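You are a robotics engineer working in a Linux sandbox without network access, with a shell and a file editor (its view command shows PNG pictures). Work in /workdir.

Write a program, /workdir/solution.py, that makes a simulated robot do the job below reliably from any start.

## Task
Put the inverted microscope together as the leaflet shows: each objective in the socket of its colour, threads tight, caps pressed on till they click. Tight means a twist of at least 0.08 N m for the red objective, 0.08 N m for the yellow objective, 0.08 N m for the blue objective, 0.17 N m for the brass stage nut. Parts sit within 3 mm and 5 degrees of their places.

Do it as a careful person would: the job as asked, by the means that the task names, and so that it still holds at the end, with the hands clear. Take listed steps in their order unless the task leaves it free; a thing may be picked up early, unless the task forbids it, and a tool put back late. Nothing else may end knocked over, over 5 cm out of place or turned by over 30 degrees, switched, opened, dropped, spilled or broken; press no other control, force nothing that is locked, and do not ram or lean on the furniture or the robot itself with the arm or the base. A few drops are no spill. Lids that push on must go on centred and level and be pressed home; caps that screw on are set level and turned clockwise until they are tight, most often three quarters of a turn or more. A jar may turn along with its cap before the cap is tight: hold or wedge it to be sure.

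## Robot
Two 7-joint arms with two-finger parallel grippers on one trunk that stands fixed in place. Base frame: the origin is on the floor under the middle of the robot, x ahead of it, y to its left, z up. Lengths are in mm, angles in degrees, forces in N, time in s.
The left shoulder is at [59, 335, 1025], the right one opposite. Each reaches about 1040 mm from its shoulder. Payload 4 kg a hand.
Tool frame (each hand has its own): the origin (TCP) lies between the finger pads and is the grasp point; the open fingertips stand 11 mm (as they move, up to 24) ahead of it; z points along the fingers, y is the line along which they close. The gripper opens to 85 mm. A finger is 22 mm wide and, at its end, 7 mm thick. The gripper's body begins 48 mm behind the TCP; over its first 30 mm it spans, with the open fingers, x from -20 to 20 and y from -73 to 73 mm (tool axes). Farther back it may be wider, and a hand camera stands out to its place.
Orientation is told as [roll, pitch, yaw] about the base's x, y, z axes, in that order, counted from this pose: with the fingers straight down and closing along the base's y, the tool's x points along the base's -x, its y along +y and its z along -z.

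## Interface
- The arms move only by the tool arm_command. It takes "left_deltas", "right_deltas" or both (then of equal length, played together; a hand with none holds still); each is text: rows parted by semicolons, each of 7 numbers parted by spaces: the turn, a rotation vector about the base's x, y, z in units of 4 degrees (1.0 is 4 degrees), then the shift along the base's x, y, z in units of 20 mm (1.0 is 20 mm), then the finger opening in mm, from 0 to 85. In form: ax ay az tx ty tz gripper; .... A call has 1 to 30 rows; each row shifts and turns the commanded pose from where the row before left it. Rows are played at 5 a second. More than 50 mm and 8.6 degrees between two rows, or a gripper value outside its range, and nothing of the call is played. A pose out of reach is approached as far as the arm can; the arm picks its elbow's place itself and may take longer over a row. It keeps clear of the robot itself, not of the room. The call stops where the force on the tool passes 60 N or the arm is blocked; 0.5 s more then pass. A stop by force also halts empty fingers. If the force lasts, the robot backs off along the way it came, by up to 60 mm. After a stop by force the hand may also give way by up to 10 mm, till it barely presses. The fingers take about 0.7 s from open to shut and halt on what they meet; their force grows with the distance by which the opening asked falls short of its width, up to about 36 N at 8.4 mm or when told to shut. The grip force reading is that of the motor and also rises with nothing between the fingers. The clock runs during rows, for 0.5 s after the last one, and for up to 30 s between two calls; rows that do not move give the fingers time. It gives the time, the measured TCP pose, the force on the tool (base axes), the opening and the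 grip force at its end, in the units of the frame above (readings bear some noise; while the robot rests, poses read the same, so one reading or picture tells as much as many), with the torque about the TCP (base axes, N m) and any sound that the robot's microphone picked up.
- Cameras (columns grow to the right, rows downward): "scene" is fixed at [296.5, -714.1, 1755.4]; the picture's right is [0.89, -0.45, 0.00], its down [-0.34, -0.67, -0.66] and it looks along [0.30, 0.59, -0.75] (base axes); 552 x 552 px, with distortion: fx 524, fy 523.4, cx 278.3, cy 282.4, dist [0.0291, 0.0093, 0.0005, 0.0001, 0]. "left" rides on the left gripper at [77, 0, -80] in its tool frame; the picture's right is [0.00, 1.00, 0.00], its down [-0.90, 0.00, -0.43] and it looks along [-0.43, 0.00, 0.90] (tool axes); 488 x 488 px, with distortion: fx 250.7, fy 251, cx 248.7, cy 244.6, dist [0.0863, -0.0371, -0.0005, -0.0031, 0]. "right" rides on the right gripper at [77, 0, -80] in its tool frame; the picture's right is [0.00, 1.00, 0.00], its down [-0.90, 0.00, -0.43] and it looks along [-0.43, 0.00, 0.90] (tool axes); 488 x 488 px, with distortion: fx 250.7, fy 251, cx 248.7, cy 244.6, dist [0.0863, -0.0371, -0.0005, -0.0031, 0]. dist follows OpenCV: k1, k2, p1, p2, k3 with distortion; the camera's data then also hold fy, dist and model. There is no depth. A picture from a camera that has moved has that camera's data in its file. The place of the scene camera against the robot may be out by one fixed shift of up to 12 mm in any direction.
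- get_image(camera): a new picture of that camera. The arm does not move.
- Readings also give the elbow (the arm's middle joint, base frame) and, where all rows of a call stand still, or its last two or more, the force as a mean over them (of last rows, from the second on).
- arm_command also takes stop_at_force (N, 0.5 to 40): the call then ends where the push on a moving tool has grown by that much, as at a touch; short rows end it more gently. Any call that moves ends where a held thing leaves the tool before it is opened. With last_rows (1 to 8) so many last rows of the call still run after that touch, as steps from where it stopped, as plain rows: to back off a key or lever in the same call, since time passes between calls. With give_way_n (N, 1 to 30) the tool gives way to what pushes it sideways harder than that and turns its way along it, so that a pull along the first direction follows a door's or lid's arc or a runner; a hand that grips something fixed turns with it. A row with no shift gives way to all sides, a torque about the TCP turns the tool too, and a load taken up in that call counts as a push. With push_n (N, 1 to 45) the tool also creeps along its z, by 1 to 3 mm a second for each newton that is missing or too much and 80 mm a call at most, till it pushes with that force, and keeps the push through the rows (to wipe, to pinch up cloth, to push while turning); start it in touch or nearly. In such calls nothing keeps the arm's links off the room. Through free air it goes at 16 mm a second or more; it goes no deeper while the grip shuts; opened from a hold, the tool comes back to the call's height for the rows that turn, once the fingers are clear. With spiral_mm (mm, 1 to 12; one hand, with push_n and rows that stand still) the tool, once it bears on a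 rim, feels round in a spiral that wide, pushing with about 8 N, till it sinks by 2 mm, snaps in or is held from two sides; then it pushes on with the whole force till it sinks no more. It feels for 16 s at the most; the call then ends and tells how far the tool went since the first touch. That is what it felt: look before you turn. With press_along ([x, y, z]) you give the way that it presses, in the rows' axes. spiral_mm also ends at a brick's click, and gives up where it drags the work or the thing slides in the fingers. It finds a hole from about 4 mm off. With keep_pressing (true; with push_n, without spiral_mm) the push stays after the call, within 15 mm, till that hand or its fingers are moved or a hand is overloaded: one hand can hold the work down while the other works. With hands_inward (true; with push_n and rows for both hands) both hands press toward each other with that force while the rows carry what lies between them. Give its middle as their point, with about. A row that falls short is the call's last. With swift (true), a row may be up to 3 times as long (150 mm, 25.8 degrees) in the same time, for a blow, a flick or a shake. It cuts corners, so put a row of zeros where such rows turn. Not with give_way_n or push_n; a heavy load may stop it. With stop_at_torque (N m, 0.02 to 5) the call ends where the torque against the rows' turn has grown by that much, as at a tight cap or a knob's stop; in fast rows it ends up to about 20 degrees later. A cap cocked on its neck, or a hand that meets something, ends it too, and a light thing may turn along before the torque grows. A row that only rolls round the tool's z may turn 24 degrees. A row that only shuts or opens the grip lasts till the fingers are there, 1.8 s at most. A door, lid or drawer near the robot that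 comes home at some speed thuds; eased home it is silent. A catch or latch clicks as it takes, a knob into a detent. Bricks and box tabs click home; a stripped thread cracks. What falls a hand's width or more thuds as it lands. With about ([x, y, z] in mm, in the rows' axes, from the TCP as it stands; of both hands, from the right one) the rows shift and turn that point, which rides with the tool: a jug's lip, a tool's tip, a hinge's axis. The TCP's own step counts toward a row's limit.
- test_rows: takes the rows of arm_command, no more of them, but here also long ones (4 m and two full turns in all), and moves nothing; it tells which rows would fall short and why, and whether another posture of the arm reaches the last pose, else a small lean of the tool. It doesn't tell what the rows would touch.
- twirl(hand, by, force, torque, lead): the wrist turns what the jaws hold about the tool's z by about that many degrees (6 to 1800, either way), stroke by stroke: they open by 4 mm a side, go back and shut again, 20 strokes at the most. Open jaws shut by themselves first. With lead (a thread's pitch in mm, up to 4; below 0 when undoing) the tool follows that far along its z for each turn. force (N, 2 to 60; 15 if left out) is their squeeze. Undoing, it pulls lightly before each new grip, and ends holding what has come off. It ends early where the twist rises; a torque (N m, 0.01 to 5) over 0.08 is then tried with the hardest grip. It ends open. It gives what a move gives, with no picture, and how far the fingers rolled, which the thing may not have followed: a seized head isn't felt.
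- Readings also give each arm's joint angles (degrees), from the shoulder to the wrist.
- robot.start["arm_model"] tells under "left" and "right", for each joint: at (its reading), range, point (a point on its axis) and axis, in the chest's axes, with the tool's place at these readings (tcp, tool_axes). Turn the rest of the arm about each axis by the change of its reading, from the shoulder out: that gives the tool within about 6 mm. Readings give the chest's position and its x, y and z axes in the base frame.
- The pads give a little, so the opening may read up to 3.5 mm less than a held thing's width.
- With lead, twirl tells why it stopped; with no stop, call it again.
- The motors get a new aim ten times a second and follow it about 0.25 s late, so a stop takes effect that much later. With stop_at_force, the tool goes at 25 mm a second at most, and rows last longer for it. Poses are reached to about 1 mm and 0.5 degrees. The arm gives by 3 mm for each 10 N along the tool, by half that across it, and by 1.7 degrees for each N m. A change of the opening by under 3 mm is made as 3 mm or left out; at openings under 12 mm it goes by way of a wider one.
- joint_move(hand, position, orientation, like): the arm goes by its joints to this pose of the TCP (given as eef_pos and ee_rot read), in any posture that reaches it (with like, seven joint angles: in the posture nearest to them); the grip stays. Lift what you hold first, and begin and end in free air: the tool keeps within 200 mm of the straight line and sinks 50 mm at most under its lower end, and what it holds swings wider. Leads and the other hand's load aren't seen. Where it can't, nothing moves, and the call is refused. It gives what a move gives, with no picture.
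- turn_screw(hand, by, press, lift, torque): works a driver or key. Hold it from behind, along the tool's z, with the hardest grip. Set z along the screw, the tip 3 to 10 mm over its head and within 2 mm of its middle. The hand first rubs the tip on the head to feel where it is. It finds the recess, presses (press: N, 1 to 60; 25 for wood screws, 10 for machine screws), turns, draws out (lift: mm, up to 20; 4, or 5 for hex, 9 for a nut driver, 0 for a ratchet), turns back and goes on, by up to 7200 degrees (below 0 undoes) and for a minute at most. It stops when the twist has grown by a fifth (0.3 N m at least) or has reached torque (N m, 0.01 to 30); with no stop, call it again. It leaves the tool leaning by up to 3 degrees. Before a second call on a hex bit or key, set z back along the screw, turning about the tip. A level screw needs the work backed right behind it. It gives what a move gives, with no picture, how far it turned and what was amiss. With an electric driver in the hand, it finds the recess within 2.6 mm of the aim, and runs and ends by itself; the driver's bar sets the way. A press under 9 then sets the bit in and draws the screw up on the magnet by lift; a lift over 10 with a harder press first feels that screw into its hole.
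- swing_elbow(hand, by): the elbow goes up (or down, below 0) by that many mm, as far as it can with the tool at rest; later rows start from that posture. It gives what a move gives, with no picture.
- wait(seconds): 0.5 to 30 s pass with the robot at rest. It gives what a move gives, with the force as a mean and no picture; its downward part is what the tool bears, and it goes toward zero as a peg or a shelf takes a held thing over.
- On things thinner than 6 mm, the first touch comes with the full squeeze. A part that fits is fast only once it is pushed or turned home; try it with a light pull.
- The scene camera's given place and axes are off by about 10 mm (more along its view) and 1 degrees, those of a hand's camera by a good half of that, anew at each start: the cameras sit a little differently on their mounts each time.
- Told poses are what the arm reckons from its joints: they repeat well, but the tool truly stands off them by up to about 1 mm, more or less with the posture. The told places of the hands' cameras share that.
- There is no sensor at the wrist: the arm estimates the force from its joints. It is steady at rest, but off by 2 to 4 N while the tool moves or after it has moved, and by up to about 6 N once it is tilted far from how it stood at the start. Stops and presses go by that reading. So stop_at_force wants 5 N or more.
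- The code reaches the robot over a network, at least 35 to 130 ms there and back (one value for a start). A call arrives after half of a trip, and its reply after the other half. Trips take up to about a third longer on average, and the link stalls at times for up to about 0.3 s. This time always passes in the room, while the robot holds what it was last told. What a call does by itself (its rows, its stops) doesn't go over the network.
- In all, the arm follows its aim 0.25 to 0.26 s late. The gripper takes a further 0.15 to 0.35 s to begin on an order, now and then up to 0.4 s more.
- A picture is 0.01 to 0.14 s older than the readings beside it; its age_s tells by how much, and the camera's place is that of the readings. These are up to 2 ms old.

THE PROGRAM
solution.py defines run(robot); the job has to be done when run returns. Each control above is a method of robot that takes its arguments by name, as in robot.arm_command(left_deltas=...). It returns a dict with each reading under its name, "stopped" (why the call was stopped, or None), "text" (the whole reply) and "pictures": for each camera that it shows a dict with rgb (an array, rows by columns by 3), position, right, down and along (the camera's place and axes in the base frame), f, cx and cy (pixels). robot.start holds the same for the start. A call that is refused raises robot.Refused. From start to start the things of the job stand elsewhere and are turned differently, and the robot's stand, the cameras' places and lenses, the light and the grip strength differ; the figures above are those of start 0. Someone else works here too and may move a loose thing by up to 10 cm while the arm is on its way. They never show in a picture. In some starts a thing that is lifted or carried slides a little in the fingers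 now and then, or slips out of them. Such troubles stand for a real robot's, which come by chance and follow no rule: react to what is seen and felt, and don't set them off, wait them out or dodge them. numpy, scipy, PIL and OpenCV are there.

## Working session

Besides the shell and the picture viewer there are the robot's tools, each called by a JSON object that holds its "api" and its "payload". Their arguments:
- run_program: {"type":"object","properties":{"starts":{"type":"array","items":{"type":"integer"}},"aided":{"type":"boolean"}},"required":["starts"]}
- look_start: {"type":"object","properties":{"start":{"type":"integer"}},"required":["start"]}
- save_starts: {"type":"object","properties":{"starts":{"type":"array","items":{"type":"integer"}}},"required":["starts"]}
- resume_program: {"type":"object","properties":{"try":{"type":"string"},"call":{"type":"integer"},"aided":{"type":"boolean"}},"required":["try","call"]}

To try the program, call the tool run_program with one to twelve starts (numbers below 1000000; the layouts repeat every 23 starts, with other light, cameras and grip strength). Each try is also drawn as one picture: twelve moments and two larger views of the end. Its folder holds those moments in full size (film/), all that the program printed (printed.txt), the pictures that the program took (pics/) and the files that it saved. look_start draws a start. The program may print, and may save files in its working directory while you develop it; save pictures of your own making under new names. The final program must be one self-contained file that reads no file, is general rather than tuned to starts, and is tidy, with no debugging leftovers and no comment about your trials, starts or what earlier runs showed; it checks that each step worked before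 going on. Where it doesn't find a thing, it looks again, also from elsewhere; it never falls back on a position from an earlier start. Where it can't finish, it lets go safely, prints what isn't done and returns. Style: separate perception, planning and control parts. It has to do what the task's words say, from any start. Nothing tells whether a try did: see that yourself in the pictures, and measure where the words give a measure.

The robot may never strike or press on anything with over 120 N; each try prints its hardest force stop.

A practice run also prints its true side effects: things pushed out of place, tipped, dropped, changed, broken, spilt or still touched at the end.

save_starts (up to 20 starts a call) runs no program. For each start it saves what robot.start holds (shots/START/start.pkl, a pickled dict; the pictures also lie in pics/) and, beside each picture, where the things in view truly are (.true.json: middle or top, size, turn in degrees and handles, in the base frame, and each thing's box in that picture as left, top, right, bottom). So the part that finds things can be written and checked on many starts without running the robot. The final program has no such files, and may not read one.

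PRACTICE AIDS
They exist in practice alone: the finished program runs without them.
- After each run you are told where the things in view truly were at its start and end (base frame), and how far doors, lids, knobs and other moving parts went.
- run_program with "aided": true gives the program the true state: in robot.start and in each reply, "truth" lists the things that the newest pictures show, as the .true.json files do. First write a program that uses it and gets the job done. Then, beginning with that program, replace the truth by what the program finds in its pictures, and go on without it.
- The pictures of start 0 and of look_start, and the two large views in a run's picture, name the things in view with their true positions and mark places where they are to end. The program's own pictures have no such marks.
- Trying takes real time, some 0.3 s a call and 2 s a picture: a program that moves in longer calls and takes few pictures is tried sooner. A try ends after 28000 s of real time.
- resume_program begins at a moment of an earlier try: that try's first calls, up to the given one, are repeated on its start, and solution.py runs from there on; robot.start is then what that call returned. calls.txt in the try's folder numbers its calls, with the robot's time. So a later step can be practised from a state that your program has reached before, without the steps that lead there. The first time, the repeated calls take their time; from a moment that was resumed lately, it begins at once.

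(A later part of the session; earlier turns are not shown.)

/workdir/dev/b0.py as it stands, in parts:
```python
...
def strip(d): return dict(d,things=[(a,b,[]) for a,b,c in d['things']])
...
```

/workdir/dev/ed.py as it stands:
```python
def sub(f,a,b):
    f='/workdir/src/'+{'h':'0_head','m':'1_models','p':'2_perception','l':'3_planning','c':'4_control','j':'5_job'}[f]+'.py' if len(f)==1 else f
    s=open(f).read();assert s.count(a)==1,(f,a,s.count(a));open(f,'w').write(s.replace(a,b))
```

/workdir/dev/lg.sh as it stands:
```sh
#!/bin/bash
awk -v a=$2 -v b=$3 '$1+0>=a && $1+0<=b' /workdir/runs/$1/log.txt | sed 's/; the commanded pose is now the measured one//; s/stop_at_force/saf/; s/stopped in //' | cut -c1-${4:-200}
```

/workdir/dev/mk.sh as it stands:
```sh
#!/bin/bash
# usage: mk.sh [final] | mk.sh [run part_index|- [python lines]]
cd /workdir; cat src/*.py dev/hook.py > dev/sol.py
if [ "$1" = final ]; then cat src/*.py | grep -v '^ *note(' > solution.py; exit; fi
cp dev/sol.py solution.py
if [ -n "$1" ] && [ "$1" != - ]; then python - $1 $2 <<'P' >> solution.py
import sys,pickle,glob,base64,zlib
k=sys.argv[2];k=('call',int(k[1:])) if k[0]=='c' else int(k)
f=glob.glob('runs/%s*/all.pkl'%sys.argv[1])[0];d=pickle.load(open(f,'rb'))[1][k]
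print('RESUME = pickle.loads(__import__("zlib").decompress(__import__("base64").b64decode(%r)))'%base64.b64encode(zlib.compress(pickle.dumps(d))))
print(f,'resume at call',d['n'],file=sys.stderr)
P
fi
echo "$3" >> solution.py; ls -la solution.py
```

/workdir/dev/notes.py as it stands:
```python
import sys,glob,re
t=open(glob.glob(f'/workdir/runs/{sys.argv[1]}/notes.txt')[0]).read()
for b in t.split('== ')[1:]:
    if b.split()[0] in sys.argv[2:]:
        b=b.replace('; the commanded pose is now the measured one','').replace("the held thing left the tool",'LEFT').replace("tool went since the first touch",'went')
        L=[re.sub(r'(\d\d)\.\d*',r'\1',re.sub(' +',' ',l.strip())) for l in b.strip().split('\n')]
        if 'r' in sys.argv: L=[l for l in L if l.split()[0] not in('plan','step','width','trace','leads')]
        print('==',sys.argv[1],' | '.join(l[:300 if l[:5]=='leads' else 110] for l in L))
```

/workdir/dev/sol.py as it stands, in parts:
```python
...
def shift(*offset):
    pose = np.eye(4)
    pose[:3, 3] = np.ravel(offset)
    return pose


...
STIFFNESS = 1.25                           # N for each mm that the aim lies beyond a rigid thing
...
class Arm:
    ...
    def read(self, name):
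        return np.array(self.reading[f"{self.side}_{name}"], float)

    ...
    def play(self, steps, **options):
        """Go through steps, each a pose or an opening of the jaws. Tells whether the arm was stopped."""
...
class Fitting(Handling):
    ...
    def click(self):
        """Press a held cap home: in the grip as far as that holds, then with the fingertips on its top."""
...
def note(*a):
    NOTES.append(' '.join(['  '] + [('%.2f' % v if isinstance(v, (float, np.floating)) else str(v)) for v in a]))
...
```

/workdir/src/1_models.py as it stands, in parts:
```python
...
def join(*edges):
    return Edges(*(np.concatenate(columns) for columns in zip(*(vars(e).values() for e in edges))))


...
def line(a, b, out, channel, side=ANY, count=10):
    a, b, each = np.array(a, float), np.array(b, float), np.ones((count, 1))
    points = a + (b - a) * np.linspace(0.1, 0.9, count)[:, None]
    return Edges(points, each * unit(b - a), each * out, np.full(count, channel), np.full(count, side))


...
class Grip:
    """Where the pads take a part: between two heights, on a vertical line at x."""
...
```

```bash
cd /workdir; cat runs/022_start28/notes.txt | cut -c1-170; grep -h END runs/022*/notes.txt
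```

```text
   easel 68.71 [20.  0.] 9
   mounts [-0.87 -0.42  4.28  0.06 -0.03 -0.01] [ 9.12  0.22 -4.02 -0.32  0.21  1.12] [644.91 159.34 899.99] 6.75
== 0 black socket stopper call 45 t 81.0
   step at call 45
   plan left 10.00 -33.25 -23.20 0 13.40 9.81
   close look 1.00 [494.32 256.7  906.49] [ 0.27 -1.02]
   width 22.70 35.0
   in hand 0.65 0.63 [-0.1  0.   0.1] [ 0.   -0.22 -0.  ]
   insert 0.19 [ 0.32 -0.27]
      ! 59 {'heard': 'snap'}
   press -1.50 21.20 True
   TRUTH [-32.3  -0.2 113. ] tilt 0 yaw -75.00 err [ -0.8   0.1 -31. ]
== 1 red objective call 63 t 137.0
   step at call 63
   plan left 10.00 56.75 96.80 110 6.69 22.68
   close look 1.00 [485.92 356.56 906.49] [ 0.12 -0.69]
   width 22.40 34.8
   in hand 1.00 1.00 [0.05 0.   0.1 ] [-0.    0.27 -0.  ]
   insert -1.00 [ 0.09 -0.28]
   stroke 1078.51 6.23
   stroke 1084.75 11.10
   inspect 1.00 [ 0.31 -0.3   0.  ]
   TRUTH [-0.1 33.3 89. ] tilt 0 yaw -41.00 err [ 0.4 -0.6 -0.1]
== 2 yellow objective call 104 t 261.1
   step at call 104
   plan left 5.00 -3.24 -3.23 110 4.02 18.13
   close look 1.00 [489.84 306.29 906.49] [ 0.13 -0.89]
   width 22.40 34.4
   in hand 0.97 1.00 [0.23 0.   0.68] [ 0.    0.34 -0.  ]
   insert -0.39 [ 0.33 -0.21]
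   stroke 1086.33 4.90
   stroke 1091.23 6.70
   inspect 1.00 [ 0.31 -0.53  0.  ]
   TRUTH [33.2  0.1 93. ] tilt 0 yaw -80.00 err [ 0.1 -0.6  0.4]
== 3 blue objective call 146 t 386.2
   step at call 146
   plan left 10.00 6.75 6.77 120 4.12 18.47
   close look 1.00 [481.47 405.91 906.48] [ 0.14 -0.86]
   width 22.70 34.7
   in hand 0.95 1.00 [0.12 0.   0.21] [-0.   -0.17 -0.  ]
   insert -0.41 [ 0.24 -0.4 ]
   stroke 1095.12 14.40
   stroke 1109.52 14.72
   inspect 1.00 [ 0.18 -0.22  0.  ]
   TRUTH [  0.  -33.3  97. ] tilt 0 yaw -84.00 err [ 0.1  0.  -0.1]
== 4 stage plate call 189 t 512.0
   step at call 189
   plan left 10.00 -84.20 -83.21 0 12.46 8.85
   close look 1.00 [595.63 349.59 914.19] [-0.28 -0.68]
   width 34.70 35.1
   sidestep [ 0. 16.  2.]
   in hand 0.90 0.98 [-0.32  0.    0.05] [ 0. -0.  0.]
   insert 18.24 [0.55 0.8 ]
      ! 203 {'the left tool went since the first touch': [-2.7, -1.7, -18.4], 'stopped in row 2 (left hand)': 'it sank and bears again, or is held from two sides; the com
   after spiral 0.20 [-2.17 -0.68]
   inspect 0.94 [-0.37  0.25  0.  ]
   TRUTH [ 33.2   0.1 139. ] tilt 0 yaw -83.00 err [-0.6  0.1 -0.3]
== 5 brass stage nut call 206 t 542.2
   step at call 206
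   plan left 15.00 26.76 26.78 100 4.15 27.94
   close look 1.00 [461.62 571.67 899.98] [ 0.31 -0.65]
   width 24.90 34.6
   in hand 0.05 0.45 [ 1.56  0.   -0.57] [-0.   -1.13 -0.  ]
   insert 0.69 [ 0.65 -0.49]
   stroke 2159.31 21.35
   stroke 2180.66 1.65
   inspect 1.00 [ 0.77 -0.44  0.  ]
   TRUTH [ 32.9 -70.4 144. ] tilt 0 yaw -99.00 err [ 0.8 -0.1 -0.3]
== 6 brass stage nut call 272 t 767.0
   step at call 272
   plan left 10.00 26.75 26.78 120 4.10 24.95
   close look 1.00 [584.82 570.41 899.99] [ 0.35 -0.52]
   width 24.10 34.7
   in hand 0.45 0.52 [0.16 0.   0.2 ] [0.   0.49 0.  ]
   insert 0.30 [ 0.26 -0.3 ]
   stroke 2166.21 10.58
   stroke 2176.79 12.36
   inspect 1.00 [ 0.37 -0.41  0.  ]
   TRUTH [ 33.4  69.6 144. ] tilt 0 yaw -90.00 err [-0.1 -0.  -0.3]
== 7 blue dish ring call 329 t 971.5
   step at call 329
   plan left 10.00 16.75 -13.13 0 4.15 13.35
   close look 1.00 [683.1  566.31 899.99] [ 0.35 -1.03]
   width 52.10 34.9
   in hand 0.91 0.93 [ 0.26  0.   -0.21] [0.   0.29 0.  ]
   insert -0.10 [ 0.01 -0.31]
   inspect 0.98 [ 0.41 -0.61  0.  ]
   TRUTH [ 33.2   0.1 139. ] tilt 0 yaw -101.00 err [-0.1 -0.8 -0.2]
== 8 pink culture dish call 350 t 1006.2
   step at call 350
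   plan left 10.00 -3.26 -13.07 0 4.32 20.19
   close look 0.79 [706.5  387.81 899.99] [ 0.   -1.14]
   width 31.90 0.1
   back out  the fingers did not close on it
   easel 67.38 [20.  0.] 9
   found pink culture dish 0.89 [770.87 357.85 900.01]
   trace pink culture dish 380
   examined pink culture dish 5 0.87 [771.6  357.11 900.  ] 0.00
     TRUE tilt 0 err [-0.4  0.1  0.5]
     exam 390
   step at call 390
   plan left 10.00 2.43 -13.02 0 4.03 20.20
   close look 0.96 [771.64 356.79 900.  ] [ 0.03 -0.32]
   width 36.10 19.5
   in hand 0.87 0.88 [-0.27  0.   -0.1 ] [ 0.   -0.02 -0.  ]
   insert -0.49 [ 0.17 -0.18]
   inspect 0.71 [-0.5  -0.18 -0.  ]
   TRUTH [ 32.1  -0.8 149. ] tilt 0 yaw -90.00 err [0.  0.  0.6]
== 9 binocular head call 407 t 1106.4
   step at call 407
   plan left 20.00 -59.20 -53.22 0 8.41 5.27
   close look 0.91 [599.48 -47.23 899.99] [-0.78 -0.22]
   width 29.70 35.0
   in hand 0.79 0.84 [-0.25  0.    0.1 ] [-0.    0.01 -0.  ]
   insert 0.02 [-0.05 -0.34]
   inspect 0.93 [-0.78 -0.22 -0.  ]
   TRUTH [-122.8    0.5  137. ] tilt 0 yaw -83.00 err [-1.6 -0.8 -0.6]
== 10 eyepiece call 423 t 1132.1
   step at call 423
   plan right 10.00 16.79 48.71 0 4.19 6.21
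   close look 1.00 [ 692.04 -200.32  899.99] [ 0.14 -0.78]
   width 30.80 34.4
   in hand 0.97 0.98 [-0.11  0.   -0.12] [ 0.  -0.1  0. ]
   insert 0.38 [0.48 0.45]
   inspect 1.00 [-0.19 -0.02 -0.16]
   TRUTH [-157.4   31.8  171. ] tilt 40 yaw -64.00 err [ 0.8 -0.7 -0.9]
== 11 eyepiece call 444 t 1175.5
   step at call 444
   plan right 10.00 16.78 35.97 0 4.19 6.56
   close look 1.00 [ 637.48 -212.34  899.99] [ 0.27 -0.77]
   width 30.50 34.3
   in hand 0.87 0.98 [-0.2  0.  -0.5] [-0.   -0.67  0.  ]
   insert 0.11 [ 0.55 -0.1 ]
   inspect 1.00 [ 0.17 -0.54  0.09]
   TRUTH [-157.8  -31.5  171. ] tilt 40 yaw -61.00 err [ 1.   0.3 -0.7]
== 12 red cap call 461 t 1206.0
   step at call 461
   plan left 10.00 -43.24 -23.12 0 4.46 11.85
   close look 1.00 [ 527.79 -167.91  899.99] [-0.6  -0.59]
   width 29.70 34.7
   in hand 0.94 1.00 [-0.02  0.   -0.28] [-0.   -4.36  0.  ]
   insert -0.49 [ 0.05 -0.17]
   press -1.00 23.50 False
   top 2.00
      ! 496 {'heard': 'snap'}
   press -1.40 22.30 True
== 13 grey eyecup call 500 t 1267.1
   step at call 500
   plan right 10.00 16.75 48.69 0 4.36 7.46
   close look 0.98 [ 575.45 -220.11  899.99] [-0.06 -1.15]
   width 26.00 2.8
   in hand 0.75 0.66 [ 0.32  0.   -0.04] [0.   1.26 0.  ]
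   insert 0.54 [0.39 0.27]
      ! 522 {'heard': 'snap'}
   press -2.12 21.82 True
   TRUTH [-197.8   30.6  216. ] tilt 40 yaw -65.00 err [ 23.1   3.4 -24.9]
== 14 grey eyecup call 526 t 1313.9
   step at call 526
   plan right 10.00 16.76 48.81 0 4.22 7.47
   close look 1.00 [ 643.19 -151.53  899.99] [ 0.15 -0.96]
   width 26.00 2.5
   in hand 0.83 0.83 [ 0.53  0.   -0.19] [ 0.    2.04 -0.  ]
   insert 0.09 [0.3  0.64]
      ! 545 {'heard': 'snap'}
   press -1.65 22.73 True
   TRUTH [-175.6   31.   192. ] tilt 40 yaw -67.00 err [  8.3 -61.6  -0.8]
== 15 lamp pillar call 549 t 1350.4
   step at call 549
   plan left 45.00 15.83 6.78 0 5.64 4.77
   close look 0.98 [783.97  -5.17 904.  ] [-0.35  0.27]
   width 38.10 34.1
   in hand 1.00 1.00 [-1.39  0.   -0.56] [-0.   -0.47 -0.  ]
   insert -0.58 [0.56 0.53]
   inspect 0.96 [0.44 0.14 0.  ]
   TRUTH [ 76.5  -0.  154. ] tilt 0 yaw -83.00 err [ 0.1  0.2 -1. ]
== 16 condenser call 567 t 1390.3
   step at call 567
   plan left 25.00 -33.22 -23.37 0 4.07 15.47
   close look 1.00 [ 713.78 -123.59  899.99] [-0.3  -0.51]
   width 50.10 34.6
   in hand 0.97 1.00 [ 0.42  0.   -0.07] [-0.    0.46 -0.  ]
   insert -0.76 [-0.34  0.23]
   inspect 0.83 [-1.08 -0.22 -0.01]
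   TRUTH [ 31.3   0.3 233. ] tilt 1 yaw -90.00 err [-0.2 -0.5  1.1]
== 17 green filter call 589 t 1427.2
   step at call 589
   plan left 40.00 -43.27 -23.45 0 4.13 32.37
   close look 1.00 [ 675.22 -318.17  899.99] [ 0.01 -1.64]
   width 31.90 34.0
   in hand 0.82 1.00 [-1.16  0.    2.03] [-0.    2.81 -0.  ]
   insert 1.92 [0.14 0.33]
   inspect 1.00 [-0.36  0.42 -0.  ]
   TRUTH [ 31.3   0.3 264. ] tilt 1 yaw -79.00 err [-0.7  0.1  0.6]
== 18 lamp house call 609 t 1465.4
   step at call 609
   plan left 45.00 -33.30 -23.48 0 4.13 4.31
   close look 1.00 [ 799.07 -211.94  900.  ] [ 0.31 -0.86]
   width 49.30 34.6
   in hand 0.86 0.86 [-0.23  0.    0.03] [-0.   -0.19  0.  ]
   insert -0.81 [-0.15 -0.19]
      ! 625 {'heard': 'snap'}
   press -1.60 15.99 True
   END t 1507.00 real 1552 cpu 92 MB 450 calls 630 pics 123
   END t 1602.00 real 1684 cpu 84 MB 348 calls 671 pics 108
   END t 1598.50 real 1688 cpu 82 MB 348 calls 653 pics 108
   END t 1507.00 real 1552 cpu 92 MB 450 calls 630 pics 123
   END t 1582.00 real 1661 cpu 95 MB 363 calls 666 pics 125
   END t 1709.90 real 1780 cpu 108 MB 518 calls 714 pics 139
   END t 1466.90 real 1572 cpu 82 MB 348 calls 579 pics 108
   END t 1577.30 real 1634 cpu 81 MB 349 calls 657 pics 108
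```

View /workdir/runs/022_start28/film.png

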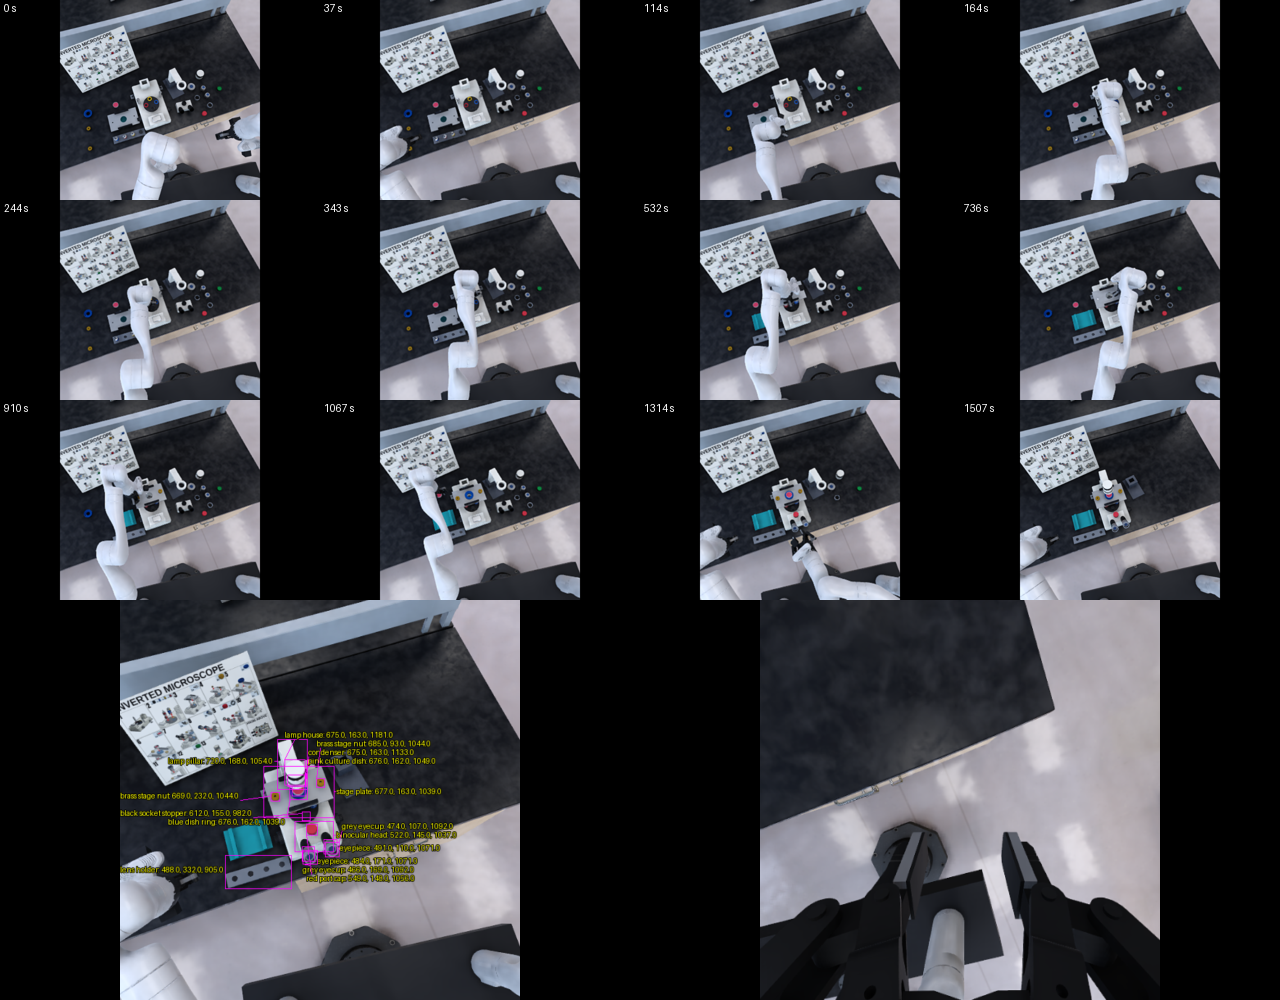

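```bash
cd /workdir/dev; cat > odd.py <<'E'
import sys,glob,re
# list the marginal events of runs
for f in sorted(sum([glob.glob(f'../runs/{a}*/notes.txt') for a in sys.argv[1:]],[])):
    part='';out=[]
    for l in open(f):
        w=l.split()
        if w[0]=='==': part=w[1];continue
        s=re.sub(r'\s+',' ',l.strip());num=[float(x) for x in re.findall(r'-?\d+\.?\d*',s)]
        bad=(w[0] in('sidestep','after','back','again','gone','found','examined','righting','put','FAILED','READY','leads','drop','TRUE') or (w[0]=='insert' and abs(num[0])>2) or (w[0]=='close' and not (num[0]>.75 and 'nan' not in s)) or (w[0]=='inspect' and not(num[0]>.65 and 'nan' not in s))
             or (w[0]=='in' and num[1]>max(.55,num[0]+.25)) or (w[0]=='!' and 'snap' not in s and 'since the first' not in s) or (w[0]=='press' and (num[1]>36 or (w[-1]=='False' and part!='12'))) or (w[0]=='stroke' and num[1]>30))
        if bad: out.append(part+' '+s[:110])
    print(f.split('/')[2],'\n  '+'\n  '.join(out))
E
python odd.py 022; grep -h -A5 "== 4 " ../runs/022*/notes.txt | grep -E "plan|width"
```

```text
022_start26 
  4 in hand 0.67 0.94 [0.05 0. 0.64] [-0. -0.08 0. ]
  5 in hand 0.30 0.59 [-0.27 0. 1.48] [ 0. -0.36 0. ]
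  8 close look 0.62 [792.39 186.81 900.03] [-1.46 -0.22]
  12 in hand 0.11 1.00 [-0.4 0. -1.19] [ 0. -1. 0.]
  13 in hand 0.55 0.89 [ 0.33 0. -0.96] [ 0. 1.91 -0. ]
  14 insert 3.59 [ 0.81 -0.9 ]
  14 after spiral 1.11 [ 1.93 -6.89]
  16 inspect 0.63 [-0.88 0.83 -0.01]
022_start27 
   found binocular head 0.81 [570.35 -52.74 900. ]
   found blue dish ring 0.80 [604.64 594.44 900. ]
  2 stroke 936.42 30.93
  4 insert 18.49 [-0.3 0.59]
  4 after spiral 0.50 [2.27 1.51]
  7 insert 5.18 [0.31 0.01]
  7 after spiral -0.17 [-1.18 1.26]
  13 press -0.64 19.74 False
  17 in hand 0.64 0.99 [0.26 0. 0.64] [-0. 0.44 0. ]
  18 press -0.89 19.00 False
022_start28 
  4 sidestep [ 0. 16. 2.]
  4 insert 18.24 [0.55 0.8 ]
  4 after spiral 0.20 [-2.17 -0.68]
  8 back out the fingers did not close on it
  8 found pink culture dish 0.89 [770.87 357.85 900.01]
  8 examined pink culture dish 5 0.87 [771.6 357.11 900. ] 0.00
  8 TRUE tilt 0 err [-0.4 0.1 0.5]
022_start30 
  0 press -0.40 23.10 False
  2 in hand 0.68 1.00 [0.11 0. 0.2 ] [-0. -0.3 0. ]
  3 in hand 0.70 0.99 [0.21 0. 0.62] [-0. -0.13 0. ]
  4 insert 4.82 [1.1 0.29]
  4 after spiral 0.07 [1.13 1.07]
  5 back out the fingers did not close on it
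  5 found brass stage nut 1.00 [547.74 488.46 899.99]
  5 examined brass stage nut 5 0.78 [547.64 488.52 900. ] 0.00
  5 TRUE tilt 0 err [-0.4 0.5 -0. ]
  14 press -4.25 19.57 False
  14 ! 575 {'stopped in row 2 (right hand)': 'the held thing left the tool; the commanded pose is now the measured 
022_start32 
   found red objective 0.83 [542.52 358.22 906.51]
  4 sidestep [8. 0. 2.]
  5 in hand 0.20 0.66 [-0.13 0. 1.66] [-0. -0.03 0. ]
  7 insert 2.90 [-0.16 0.05]
  7 after spiral -0.79 [ 0.84 -0.47]
  8 inspect 0.65 [-0.57 0.98 -0. ]
  11 close look 0.02 [ 644.27 -203.55 900.02] [ 2.8 -4.02]
  11 back out it is no longer where it was
  11 found eyepiece 1.00 [ 629.88 -147.07 900.01]
  11 examined eyepiece 5 0.52 [ 629.77 -146.87 900. ] 0.00
  11 TRUE tilt 0 err [-0.2 0.1 -0.1]
  14 insert 3.14 [0.73 0.02]
  14 after spiral -0.55 [ 3.28 -1.83]
  16 in hand 0.50 0.82 [-0.1 0. -0.36] [-0. 0.16 -0. ]
  18 ! 658 {'stopped in row 5 (left hand)': 'the held thing left the tool; the commanded pose is now the measured o
  18 back out the left arm was stopped: stopped in row 5 (left hand): the held thing left the tool; the commanded p
  18 found lamp house 1.00 [ 722.52 -265.82 900.04]
  18 examined lamp house 5 0.75 [ 722.6 -265.82 900. ] 0.00
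022_start33 
  1 in hand 0.39 1.00 [0.49 0. 0.62] [ 0. 0.3 -0. ]
  4 insert 2.89 [-0.29 -0.69]
  4 after spiral 1.95 [-0.77 -0.58]
  6 stroke 1858.49 32.18
  9 close look 0.73 [600.13 36.13 899.93] [2.1 0.59]
  9 in hand 0.44 0.78 [-0.42 0. 0.24] [-0. 0.18 -0. ]
  11 insert 18.19 [ 0.41 -0.57]
  11 after spiral -1.03 [-2.7 0.06]
  13 insert 2.07 [0.21 0.16]
  13 after spiral -1.75 [-1.19 -4.41]
  14 press -3.17 20.26 False
  14 ! 495 {'stopped in row 3 (right hand)': 'the held thing left the tool; the commanded pose is now the measured 
022_start39 
  0 press -0.40 24.00 False
  4 insert 18.17 [0.02 0.09]
  4 after spiral 0.13 [2.46 0.19]
  6 stroke 2163.57 34.68
  9 insert 8.22 [ 0.38 -0.51]
  9 after spiral 0.03 [-0.82 -0.28]
  13 press -1.77 23.40 False
  13 press -7.13 54.57 False
  13 ! 530 {'stopped in row 2 (right hand)': 'the held thing left the tool; the commanded pose is now the measured 
  13 press -4.68 54.31 False
  13 ! 541 {'stopped in row 4 (right hand)': 'the held thing left the tool; the commanded pose is now the measured 
  13 ! 542 {'stopped in row 1 (right hand)': 'the held thing left the tool; the commanded pose is now the measured 
   plan left 25.00 -102.10 -96.34 0 7.95 6.84
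   width 9.90 37.9
   plan left 10.00 -95.08 -83.94 0 12.93 8.89
   width 34.70 28.3
   plan left 10.00 -84.20 -83.21 0 12.46 8.85
   width 34.70 35.1
   plan left 10.00 -87.91 -85.78 0 12.75 9.02
   width 34.60 32.2
   plan left 15.00 -76.72 -87.66 0 7.06 6.79
   width 10.00 34.3
   plan left 10.00 -78.84 -80.68 0 12.71 8.99
   width 34.60 30.1
   plan left 10.00 -91.66 -85.93 0 12.82 9.09
   width 34.60 33.8
```

```bash
cd /workdir/dev; python notes.py 022_start39 13 | cut -c1-150; ./lg.sh 022_start39 514 552 175
```

```text
== 022_start39 13 grey eyecup call 493 t 1287 | step at call 493 | plan right 10 14 46 0 4.24 7.55 | close look 1.00 [ 530 -225 900] [0.37 0.21] | wid
514 1328.9 r 2  [459.0,172.1,1106.1] [25.6,43.3,-133.9] F [-0.4,-1.0,2.6] T [-0.07,0.28,-0.03] w 34.3 33.9 q [73,26,6,80,48,53,-55] 
515 1330.1 r 1  [459.0,172.1,1106.0] [25.6,43.3,-133.9] F [0.3,-0.6,1.7] T [-0.08,0.29,-0.03] w 44.4 0.0 q [73,26,6,80,48,53,-55] 
516 1331.5 r 4  [445.1,171.5,1121.8] [25.6,43.4,-133.9] F [1.1,-1.2,0.7] T [0.38,0.26,0.02] w 44.4 0.1 q [74,25,6,80,47,55,-55] 
517 1332.8 r 1  [445.2,171.5,1121.8] [25.6,43.4,-133.9] F [1.1,-1.2,0.7] T [0.39,0.26,0.03] w 22.4 0.0 q [74,25,6,80,47,55,-55] 
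518 1334.0 r 3  [452.9,175.7,1126.5] [18.4,46.8,-146.9] F [-2.5,-0.3,0.9] T [0.0,-0.19,-0.15] w 22.4 0.2 q [76,27,8,76,46,58,-63] 
519 1335.2 r 3  [452.9,173.9,1126.6] [18.5,46.7,-146.8] F [-0.7,-0.4,1.9] T [0.19,0.24,0.0] w 22.4 0.1 q [75,26,8,76,46,58,-63] 
520 1336.4 r 3  [452.7,175.7,1126.2] [18.5,46.7,-146.8] F [-0.4,-0.2,1.3] T [0.22,0.18,-0.06] w 22.4 0.1 q [76,27,8,76,46,58,-63] 
521 1337.6 r 3  [453.5,174.8,1125.8] [18.5,46.7,-146.8] F [0.1,-0.8,1.2] T [0.16,0.39,0.09] w 22.4 0.1 q [75,26,8,76,46,58,-63] 
522 1339.1 r 7 {'saf': 6} [455.4,175.1,1123.1] [18.5,46.7,-146.8] F [-0.4,-0.4,2.1] T [0.19,0.2,0.03] w 22.4 0.0 q [75,27,8,76,46,57,-63] {'stopped': "row 5 (right hand): the 
523 1340.5 r 4  [455.7,176.7,1121.9] [18.1,46.9,-146.8] F [-6.3,-1.5,9.1] T [0.19,0.13,0.03] w 22.8 0.1 q [75,27,8,77,46,57,-63] 
524 1342.8 r 4  [457.1,179.5,1120.5] [17.8,47.2,-146.4] F [-10.7,-1.4,14.2] T [0.14,0.4,0.17] w 19.6 0.1 q [75,27,8,77,46,56,-63] 
525 1344.2 r 4  [457.7,180.8,1120.0] [17.8,47.3,-146.6] F [-19.2,-3.1,22.0] T [0.23,0.28,0.12] w 22.4 3.4 q [75,27,8,77,46,56,-63] 
526 1346.1 r 4  [462.5,179.8,1120.5] [18.3,47.9,-146.2] F [-23.3,-10.6,27.9] T [-0.02,-0.01,0.36] w 24.5 8.3 q [75,27,8,77,47,55,-64] 
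527 1347.5 r 4  [463.0,180.1,1120.7] [18.3,48.0,-146.2] F [-31.3,-14.1,35.1] T [-0.19,0.03,0.24] w 25.2 10.4 q [75,27,8,77,47,55,-64] 
528 1348.6 r 3  [463.4,180.3,1120.8] [18.4,48.0,-146.2] F [-36.4,-16.4,39.8] T [-0.34,0.01,0.14] w 25.5 11.8 q [75,27,8,77,47,55,-64] 
529 1350.6 r 4  [461.9,180.7,1123.7] [18.8,48.0,-145.7] F [-2.7,-3.4,5.7] T [0.24,0.27,0.24] w 22.0 0.0 q [75,27,8,77,47,56,-64] 
530 1351.6 r 2  [452.1,175.1,1127.5] [19.0,46.6,-146.3] F [0.7,-1.9,1.4] T [0.24,0.1,0.15] w 20.6 0.1 q [76,26,7,76,46,58,-63] {'stopped': 'row 2 (right hand): the held thing 
531 1352.6 r 2  [452.1,175.4,1126.1] [19.0,46.6,-146.3] F [0.8,-1.6,2.2] T [0.13,0.14,0.22] w 20.6 0.1 q [76,27,7,76,46,58,-63] 
532 1353.8 r 3  [453.0,174.6,1126.0] [19.0,46.6,-146.4] F [0.0,-1.2,2.6] T [0.14,0.39,0.17] w 20.6 0.0 q [75,27,7,76,46,58,-63] 
533 1355.0 r 3  [452.9,174.8,1125.8] [19.0,46.6,-146.4] F [0.9,-0.7,2.2] T [0.08,0.42,0.24] w 20.6 0.1 q [76,27,7,76,46,58,-63] 
534 1356.7 r 7 {'saf': 6} [455.8,175.3,1122.9] [18.8,47.0,-146.6] F [0.3,-0.8,2.0] T [0.02,0.33,-0.01] w 20.6 0.0 q [75,27,8,76,47,57,-63] {'stopped': "row 5 (right hand): the
535 1358.0 r 4  [456.1,175.9,1122.5] [18.6,47.1,-146.6] F [-6.6,-3.8,9.0] T [-0.13,0.33,0.06] w 20.6 0.7 q [75,27,8,77,47,57,-64] 
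536 1359.4 r 4  [457.7,178.5,1120.6] [18.3,47.4,-146.5] F [-11.2,-3.3,13.3] T [0.1,0.18,0.18] w 21.7 0.2 q [75,27,8,77,47,56,-64] 
537 1360.8 r 4  [458.3,179.0,1120.6] [18.4,47.7,-146.5] F [-19.2,-7.0,20.8] T [-0.14,0.12,0.07] w 22.0 2.1 q [75,27,8,77,47,56,-64] 
538 1362.2 r 4  [459.2,179.6,1120.8] [18.4,48.1,-146.6] F [-26.9,-9.7,29.4] T [-0.35,-0.04,-0.05] w 22.8 3.5 q [75,27,8,77,48,56,-65] 
539 1363.6 r 4  [460.5,180.3,1121.9] [18.1,48.2,-146.6] F [-33.6,-12.3,36.6] T [-0.47,-0.06,-0.26] w 23.1 5.5 q [75,27,8,77,47,55,-64] 
540 1364.6 r 2  [462.0,180.8,1122.3] [18.1,48.5,-146.7] F [-36.2,-13.4,39.8] T [-0.5,-0.18,-0.35] w 23.4 5.8 q [75,27,8,77,48,55,-65] 
541 1366.0 r 4  [459.8,182.1,1124.5] [17.9,48.7,-146.6] F [-2.1,-1.3,2.4] T [0.2,0.01,0.23] w 28.7 0.1 q [76,27,8,77,48,55,-65] {'stopped': 'row 4 (right hand): the held thing
542 1366.6 r 2  [457.2,179.2,1124.7] [18.3,47.7,-146.3] F [-0.5,0.1,-0.1] T [0.2,-0.09,0.23] w 22.4 0.0 q [75,27,8,77,47,56,-64] {'stopped': 'row 1 (right hand): the held thin
543 1367.7 r 2  [452.2,174.8,1125.9] [18.7,46.8,-146.5] F [0.3,-0.3,0.5] T [0.34,0.14,0.04] w 22.4 0.1 q [75,26,7,76,46,58,-63] 
544 1369.2 r 7 {'saf': 6} [455.3,175.2,1122.6] [18.7,46.8,-146.5] F [-1.1,-0.8,1.7] T [0.07,0.12,0.22] w 22.4 0.1 q [75,27,7,76,46,57,-63] {'stopped': "row 5 (right hand): the
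545 1370.5 r 4  [456.2,176.0,1122.2] [18.5,46.8,-146.6] F [-8.7,-3.9,8.9] T [-0.09,0.39,0.05] w 22.4 0.9 q [75,27,7,76,46,57,-63] 
546 1372.8 r 4  [456.4,180.1,1120.4] [17.2,47.0,-147.0] F [-14.2,-2.7,16.0] T [0.22,0.53,0.34] w 12.9 0.3 q [75,27,7,77,46,56,-63] {'heard': 'snap'}
547 1373.8 r 2  [456.1,179.5,1121.3] [17.2,46.9,-146.9] F [-2.2,-2.0,3.2] T [0.24,0.09,0.04] w 22.0 0.0 q [75,27,7,77,46,56,-63] 
548 1374.7 r 2  [452.1,174.3,1127.2] [18.4,46.5,-146.6] F [0.5,0.3,0.2] T [0.13,0.35,-0.14] w 22.0 0.1 q [75,26,7,76,46,58,-62] 
549 1375.9 r 1  [452.0,174.4,1127.2] [18.4,46.5,-146.6] F [0.6,0.2,0.4] T [0.14,0.36,-0.13] w 44.1 0.1 q [75,26,7,76,46,58,-62] 
550 1377.7 r 6  [410.6,169.0,1168.7] [18.3,46.6,-146.6] F [1.6,-2.2,-0.2] T [0.35,0.27,0.29] w 44.1 0.0 q [79,23,6,74,45,65,-61] 
551 1381.8 r 10  [450.7,61.7,1157.0] [13.1,21.7,-100.9] F [-0.7,0.3,1.4] T [0.02,-0.2,0.17] w 85.0 0.1 q [38,15,-8,73,2,65,30] 
552 picture right
```

```bash
cd /workdir/dev; cat > pr.py <<'E'
import sys,glob,re
D={}
for f in sorted(sum([glob.glob(f'../runs/{a}*/notes.txt') for a in sys.argv[1:]],[])):
    part='';r=f.split('/')[2].replace('_start','.')[1:]
    for l in open(f):
        w=l.split()
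        if w[0]=='==': part=w[1];continue
        if w[0]=='press': D.setdefault(int(part),{}).setdefault(r,[]).append('%s%.0f/%.1f'%(w[3][0],float(w[2]),-float(w[1])))
for p in sorted(D): print(p,' | '.join(r+' '+' '.join(v) for r,v in D[p].items()))
E
python pr.py 017 021 022; ./lg.sh 022_start39 506 513 150; ./lg.sh 022_start30 563 585 150
```

```text
0 17.10 T10/1.1 | 17.12 T25/1.7 | 17.14 T24/1.3 | 17.18 F22/0.4 T31/1.5 | 17.5 F21/0.5 T18/1.3 | 17.7 F20/0.4 T31/1.9 | 17.8 T19/1.6 | 21.12 F24/0.5 | 21.14 T26/1.4 | 21.18 F23/0.4 T31/1.6 | 21.19 F18/0.4 T29/1.5 | 21.4 T30/1.4 | 21.5 T19/1.3 | 21.9 F23/0.4 T28/1.5 | 22.26 T25/1.3 | 22.27 T18/1.2 | 22.28 T21/1.5 | 22.30 F23/0.4 T33/1.5 | 22.32 T19/1.2 | 22.33 T20/1.3 | 22.39 F24/0.4 T32/1.6
12 17.10 T20/1.3 | 17.18 T22/1.6 | 17.5 T21/1.7 | 17.7 F22/1.6 | 17.8 F24/1.8 T30/1.5 | 21.12 T22/2.0 | 21.14 T22/2.2 | 21.18 T22/1.6 | 21.19 T20/1.7 | 22.26 T21/2.0 | 22.27 F18/0.3 T28/1.5 | 22.28 F24/1.0 T22/1.4 | 22.30 F23/0.5 T34/1.8 | 22.32 T22/2.2 | 22.33 T20/1.2 | 22.39 T22/1.5
13 17.10 T25/4.3 | 17.12 T18/1.9 | 17.5 T20/1.4 | 17.7 T18/1.9 | 17.8 F27/1.0 | 21.12 T13/1.6 | 21.14 T21/1.6 | 21.18 T18/2.0 | 21.19 F20/0.9 T22/2.2 | 22.26 T21/1.8 | 22.27 F20/0.6 | 22.28 T22/2.1 | 22.30 T20/1.6 | 22.32 T20/1.8 | 22.33 T19/1.5 | 22.39 F23/1.8 F55/7.1 F54/4.7 T21/2.6
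14 17.10 T27/2.0 | 17.18 F23/0.4 T21/2.6 | 17.5 F21/0.9 T20/3.6 | 17.7 T16/1.5 | 17.8 T15/1.7 | 21.12 T26/3.9 | 21.14 T24/3.2 | 21.18 F23/0.7 T19/2.8 | 21.19 F21/0.6 T32/3.5 | 22.26 T19/1.8 | 22.27 T19/1.6 | 22.28 T23/1.6 | 22.30 F20/4.2 T27/3.8 | 22.32 T17/0.6 | 22.33 F20/3.2 T31/3.6 | 22.39 T25/2.2
18 17.10 T22/1.5 | 17.14 T20/1.2 | 17.18 T17/1.5 | 17.5 T19/1.8 | 17.7 T20/1.6 | 17.8 T16/1.7 | 21.12 T19/1.7 | 21.14 T21/1.4 | 21.18 T16/1.0 | 21.19 F19/0.9 T28/1.8 | 22.26 T23/2.1 | 22.27 F19/0.9 T22/1.4 | 22.28 T16/1.6 | 22.30 T16/1.5 | 22.32 T20/1.8 | 22.33 T22/1.5 | 22.39 T14/1.4
506 1316.6 r 30  [469.1,29.1,1131.9] [11.9,33.0,-148.5] F [-1.8,-1.2,1.6] T [0.08,-0.07,0.22] w 24.8 3.3 q [58,12,5,86,26,57,-35] 
507 1319.8 r 13  [435.7,171.0,1132.1] [26.3,43.0,-133.6] F [-0.5,-0.7,1.7] T [0.23,0.17,-0.02] w 24.8 3.4 q [76,24,5,78,47,58,-54] 
508 picture right
509 1322.2 r 4  [448.9,170.8,1115.4] [25.7,42.8,-134.0] F [0.0,-1.2,2.7] T [0.16,0.33,0.33] w 34.6 33.9 q [74,25,6,80,47,55,-54] 
510 1323.2 r 2  [452.1,170.6,1113.1] [25.7,42.8,-134.0] F [-0.6,-0.3,2.3] T [-0.08,0.19,0.3] w 34.6 33.5 q [74,25,6,80,47,55,-54] 
511 1325.2 r 9 {'saf': 6} [457.8,171.1,1106.9] [25.7,42.8,-134.0] F [-0.2,-0.9,2.3] T [0.0,0.25,0.24] w 34.6 33.9 q [73,26,6,80,47,54,-55] {'stopped':
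512 1326.5 r 4  [458.0,171.6,1106.9] [25.6,43.1,-134.0] F [-8.0,-4.2,10.3] T [-0.09,0.27,0.17] w 34.6 33.6 q [73,26,6,80,47,53,-55] 
513 1327.9 r 4  [459.4,172.2,1106.0] [25.5,43.4,-133.9] F [-15.4,-7.7,17.2] T [-0.25,0.2,0.09] w 34.6 33.8 q [73,26,6,80,48,53,-55] 
563 1393.8 r 4  [455.2,100.2,1105.4] [26.4,43.7,-133.3] F [-13.4,-8.8,13.8] T [0.15,-0.31,0.18] w 34.3 32.3 q [57,18,-13,94,59,53,-64] 
564 1394.7 r 2  [457.8,101.1,1103.8] [26.4,43.7,-133.2] F [-13.1,-7.7,14.1] T [0.05,-0.33,0.12] w 33.9 32.0 q [56,18,-12,94,59,53,-64] 
565 1395.7 r 2  [457.7,100.6,1104.1] [26.4,43.6,-133.1] F [-0.2,-1.1,-1.5] T [0.12,-0.31,0.21] w 33.9 32.7 q [56,18,-12,94,59,53,-64] 
566 1396.8 r 1  [458.0,100.3,1103.8] [26.4,43.6,-133.1] F [0.9,-1.4,-2.6] T [0.12,-0.32,0.19] w 44.1 0.0 q [56,18,-12,94,59,53,-64] 
567 1398.2 r 4  [444.6,99.4,1119.3] [26.4,43.6,-133.1] F [0.6,-2.4,-3.1] T [0.31,-0.4,0.3] w 44.1 0.1 q [57,17,-13,93,58,55,-62] 
568 1399.5 r 1  [444.9,99.2,1119.4] [26.4,43.6,-133.1] F [0.6,-2.4,-3.2] T [0.31,-0.44,0.3] w 22.0 0.0 q [57,17,-13,93,58,55,-62] 
569 1400.7 r 3  [447.2,105.0,1123.9] [31.7,38.3,-122.5] F [1.0,-2.0,-3.1] T [0.3,-0.27,0.34] w 22.0 0.1 q [55,17,-15,91,55,55,-49] 
570 1402.2 r 7 {'saf': 6} [450.0,104.7,1120.7] [31.7,38.3,-122.5] F [-0.3,-1.8,-2.1] T [0.33,-0.26,0.21] w 22.0 0.1 q [55,17,-15,91,56,54,-49] {'stopp
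571 1403.6 r 4  [450.3,106.3,1120.0] [31.8,38.5,-122.3] F [-7.6,-3.5,3.9] T [0.29,-0.28,0.14] w 22.0 0.1 q [55,17,-15,91,56,54,-50] 
572 1404.9 r 4  [451.1,108.3,1118.2] [31.4,38.5,-122.0] F [-14.2,-5.3,9.5] T [0.23,-0.2,0.11] w 23.1 2.2 q [54,17,-15,91,56,53,-49] 
573 1407.1 r 4  [451.8,109.9,1117.6] [31.7,39.1,-121.5] F [-21.5,-6.7,17.3] T [0.25,-0.15,0.1] w 23.1 5.3 q [55,17,-15,92,57,52,-50] {'heard': 'snap'}
574 1408.2 r 3  [450.7,109.8,1118.9] [31.3,39.0,-121.8] F [-2.8,-2.9,-0.8] T [0.27,-0.16,0.15] w 21.3 0.0 q [55,17,-15,92,56,53,-50] 
575 1409.1 r 2  [445.7,104.9,1125.6] [31.8,38.4,-122.0] F [0.4,0.0,-2.6] T [0.07,-0.16,0.19] w 20.6 0.1 q [55,17,-15,91,55,55,-49] {'stopped': 'row 2 
576 1410.3 r 1  [445.8,104.9,1125.5] [31.8,38.4,-122.0] F [0.4,-0.2,-2.6] T [0.09,-0.17,0.21] w 44.1 0.1 q [55,17,-15,91,55,55,-49] 
577 1411.8 r 5  [404.6,97.7,1167.3] [31.8,38.4,-121.9] F [-0.9,-0.8,-2.5] T [0.15,-0.37,0.03] w 44.1 0.0 q [58,12,-17,89,52,62,-46] 
578 1416.7 r 21  [450.0,-480.3,1198.9] [0.0,15.0,165.0] F [0.5,-0.9,-1.4] T [0.16,0.12,0.15] w 44.1 0.0 q [6,3,32,77,-4,85,10] 
579 1421.9 l 21  [709.4,-43.7,1174.6] [-0.1,40.6,-172.9] F [-0.8,1.4,2.1] T [-0.36,-0.12,-0.22] w 53.9 0.0 q [41,45,-2,27,31,79,-47] 
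580 picture left
581 1423.3 l 4  [732.0,-38.5,1148.6] [-0.1,40.6,-172.8] F [-2.1,1.2,1.0] T [-0.33,-0.49,-0.25] w 53.9 0.1 q [39,47,-2,28,31,75,-47] 
582 1427.1 l 16 {'saf': 8} [732.2,-39.0,1086.6] [-0.1,40.6,-172.8] F [-1.1,2.1,2.4] T [-0.38,-0.08,-0.29] w 53.9 0.0 q [39,45,0,43,32,64,-54] 
583 1428.4 l 1  [732.2,-39.2,1086.6] [-0.1,40.6,-172.9] F [-1.0,2.1,2.0] T [-0.32,-0.09,-0.27] w 38.1 32.8 q [39,45,0,43,32,64,-54] 
584 picture left
585 1430.8 l 9  [732.1,-38.7,1147.9] [-0.1,40.4,-172.8] F [-1.0,0.3,-3.5] T [-0.17,-0.15,0.04] w 38.1 32.6 q [39,47,-1,28,30,75,-47] 
```

```bash
cd /workdir/dev; cat > /tmp/e.py <<'E'
from ed import sub
sub('m','Grip(38.8, -6, 21.5, -35.6, (90, -90), 15, through=True)','Grip(35, -6, 21.5, -37.5, (90, -90), 15, through=True)')
sub('c','''    """Push against an axis, up to a force or a depth, until there is a click. Tells whether there was."""
    start, clicks = arm.pose, arm.clicks
    for _ in range(8):
        missing = limit - arm.read("ft_force") @ axis
        if arm.clicks > clicks or missing < 3 or (start - arm.pose)[:3, 3] @ axis > depth:
            break
        arm.play(arm.line(shift(-min(missing, 10) / STIFFNESS * axis) @ arm.aim, 2.5))
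    note("press", (arm.pose - start)[:3, 3] @ axis, arm.read("ft_force") @ axis, arm.clicks > clicks)
''','''    """Push against an axis, up to a force or a depth, until there is a click. Tells whether there was.

    Under load the arm strays to the side, so each step also steers it back.
    """
    start, bias, clicks = arm.pose, arm.read("ft_force"), arm.clicks
    for _ in range(14):
        force, moved = arm.read("ft_force"), (arm.pose - start)[:3, 3]
        missing = limit - force @ axis
        if arm.clicks > clicks or missing < 2.5 or -moved @ axis > depth:
            break
        back = 0.8 * np.cross(axis, np.cross(axis, moved - (force - bias) / STIFFNESS))
        arm.play(arm.line(shift(back - min(missing, 6) / STIFFNESS * axis) @ arm.aim, 2.5))
    note("press", (arm.pose - start)[:3, 3] @ axis, arm.read("ft_force") @ axis, arm.clicks > clicks)
''')
sub('j','0.7 * arm.read("finger_force"), 2.5','0.9 * arm.read("finger_force"), 2.5')
E
PYTHONPATH=. python /tmp/e.py; ./mk.sh 022_start39 13 "LAST=14
_p=press
def press(arm,axis,limit,depth): return _p(arm,axis,limit if limit>50 else 10,depth)"
```

```text
-rw-r--r-- 1 agent agent 20721867 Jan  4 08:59 solution.pyruns/022_start39/all.pkl resume at call 493
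```

{"api": "resume_program", "payload": {"try": "022_start39", "call": 493, "aided": true}}

```text
start 39: the program ran to its end; ended at 1395 s after 67 calls; force stops 0; side effects: none; picture: runs/023_start39/film.png
truly, at the start (base frame, mm): stage plate middle [627.0, 366.0, 925.0], turned -92.0 degrees; blue dish ring middle [615.0, 596.0, 908.0], turned -58.0 degrees; pink culture dish middle [749.0, 423.0, 906.0], turned -74.0 degrees; binocular head middle [611.0, -20.0, 941.0], turned -91.0 degrees; eyepiece middle [697.0, -194.0, 926.0], turned -84.0 degrees; eyepiece middle [641.0, -150.0, 926.0], turned -96.0 degrees; lamp pillar middle [754.0, -51.0, 994.0], turned -80.0 degrees; condenser middle [776.0, -162.0, 928.0], turned -96.0 degrees; green filter middle [602.0, -233.0, 906.0], turned -106.0 degrees; red objective middle [498.0, 387.0, 923.0], turned -80.0 degrees; yellow objective middle [507.0, 338.0, 927.0], turned -80.0 degrees; blue objective middle [489.0, 436.0, 931.0], turned -80.0 degrees; black socket stopper middle [516.0, 288.0, 916.0], turned -80.0 degrees; brass stage nut middle [481.0, 569.0, 908.0], turned -97.0 degrees; brass stage nut middle [488.0, 507.0, 908.0], turned -70.0 degrees; grey eyecup middle [529.0, -227.0, 908.0], turned -82.0 degrees
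truly, at the end (base frame, mm): stage plate middle [683.0, 156.0, 1039.0], turned -86.0 degrees; blue dish ring middle [683.0, 156.0, 1039.0], turned -98.0 degrees; pink culture dish middle [683.0, 155.0, 1049.0], turned -94.0 degrees; binocular head middle [528.0, 145.0, 1037.0], turned -86.0 degrees; eyepiece middle [495.0, 111.0, 1071.0], turned -69.0 degrees; eyepiece middle [490.0, 173.0, 1071.0], turned -70.0 degrees; lamp pillar middle [754.0, -51.0, 994.0], turned -80.0 degrees; condenser middle [776.0, -162.0, 928.0], turned -96.0 degrees; green filter middle [602.0, -233.0, 906.0], turned -106.0 degrees; red objective middle [648.0, 186.0, 989.0], turned -45.0 degrees; yellow objective middle [683.0, 156.0, 993.0], turned -73.0 degrees; blue objective middle [652.0, 120.0, 997.0], turned -78.0 degrees; black socket stopper middle [617.0, 151.0, 982.0], turned -80.0 degrees; brass stage nut middle [688.0, 86.0, 1044.0], turned -104.0 degrees; brass stage nut middle [678.0, 225.0, 1044.0], turned -107.0 degrees; grey eyecup middle [473.0, 172.0, 1092.0], turned -68.0 degrees
```

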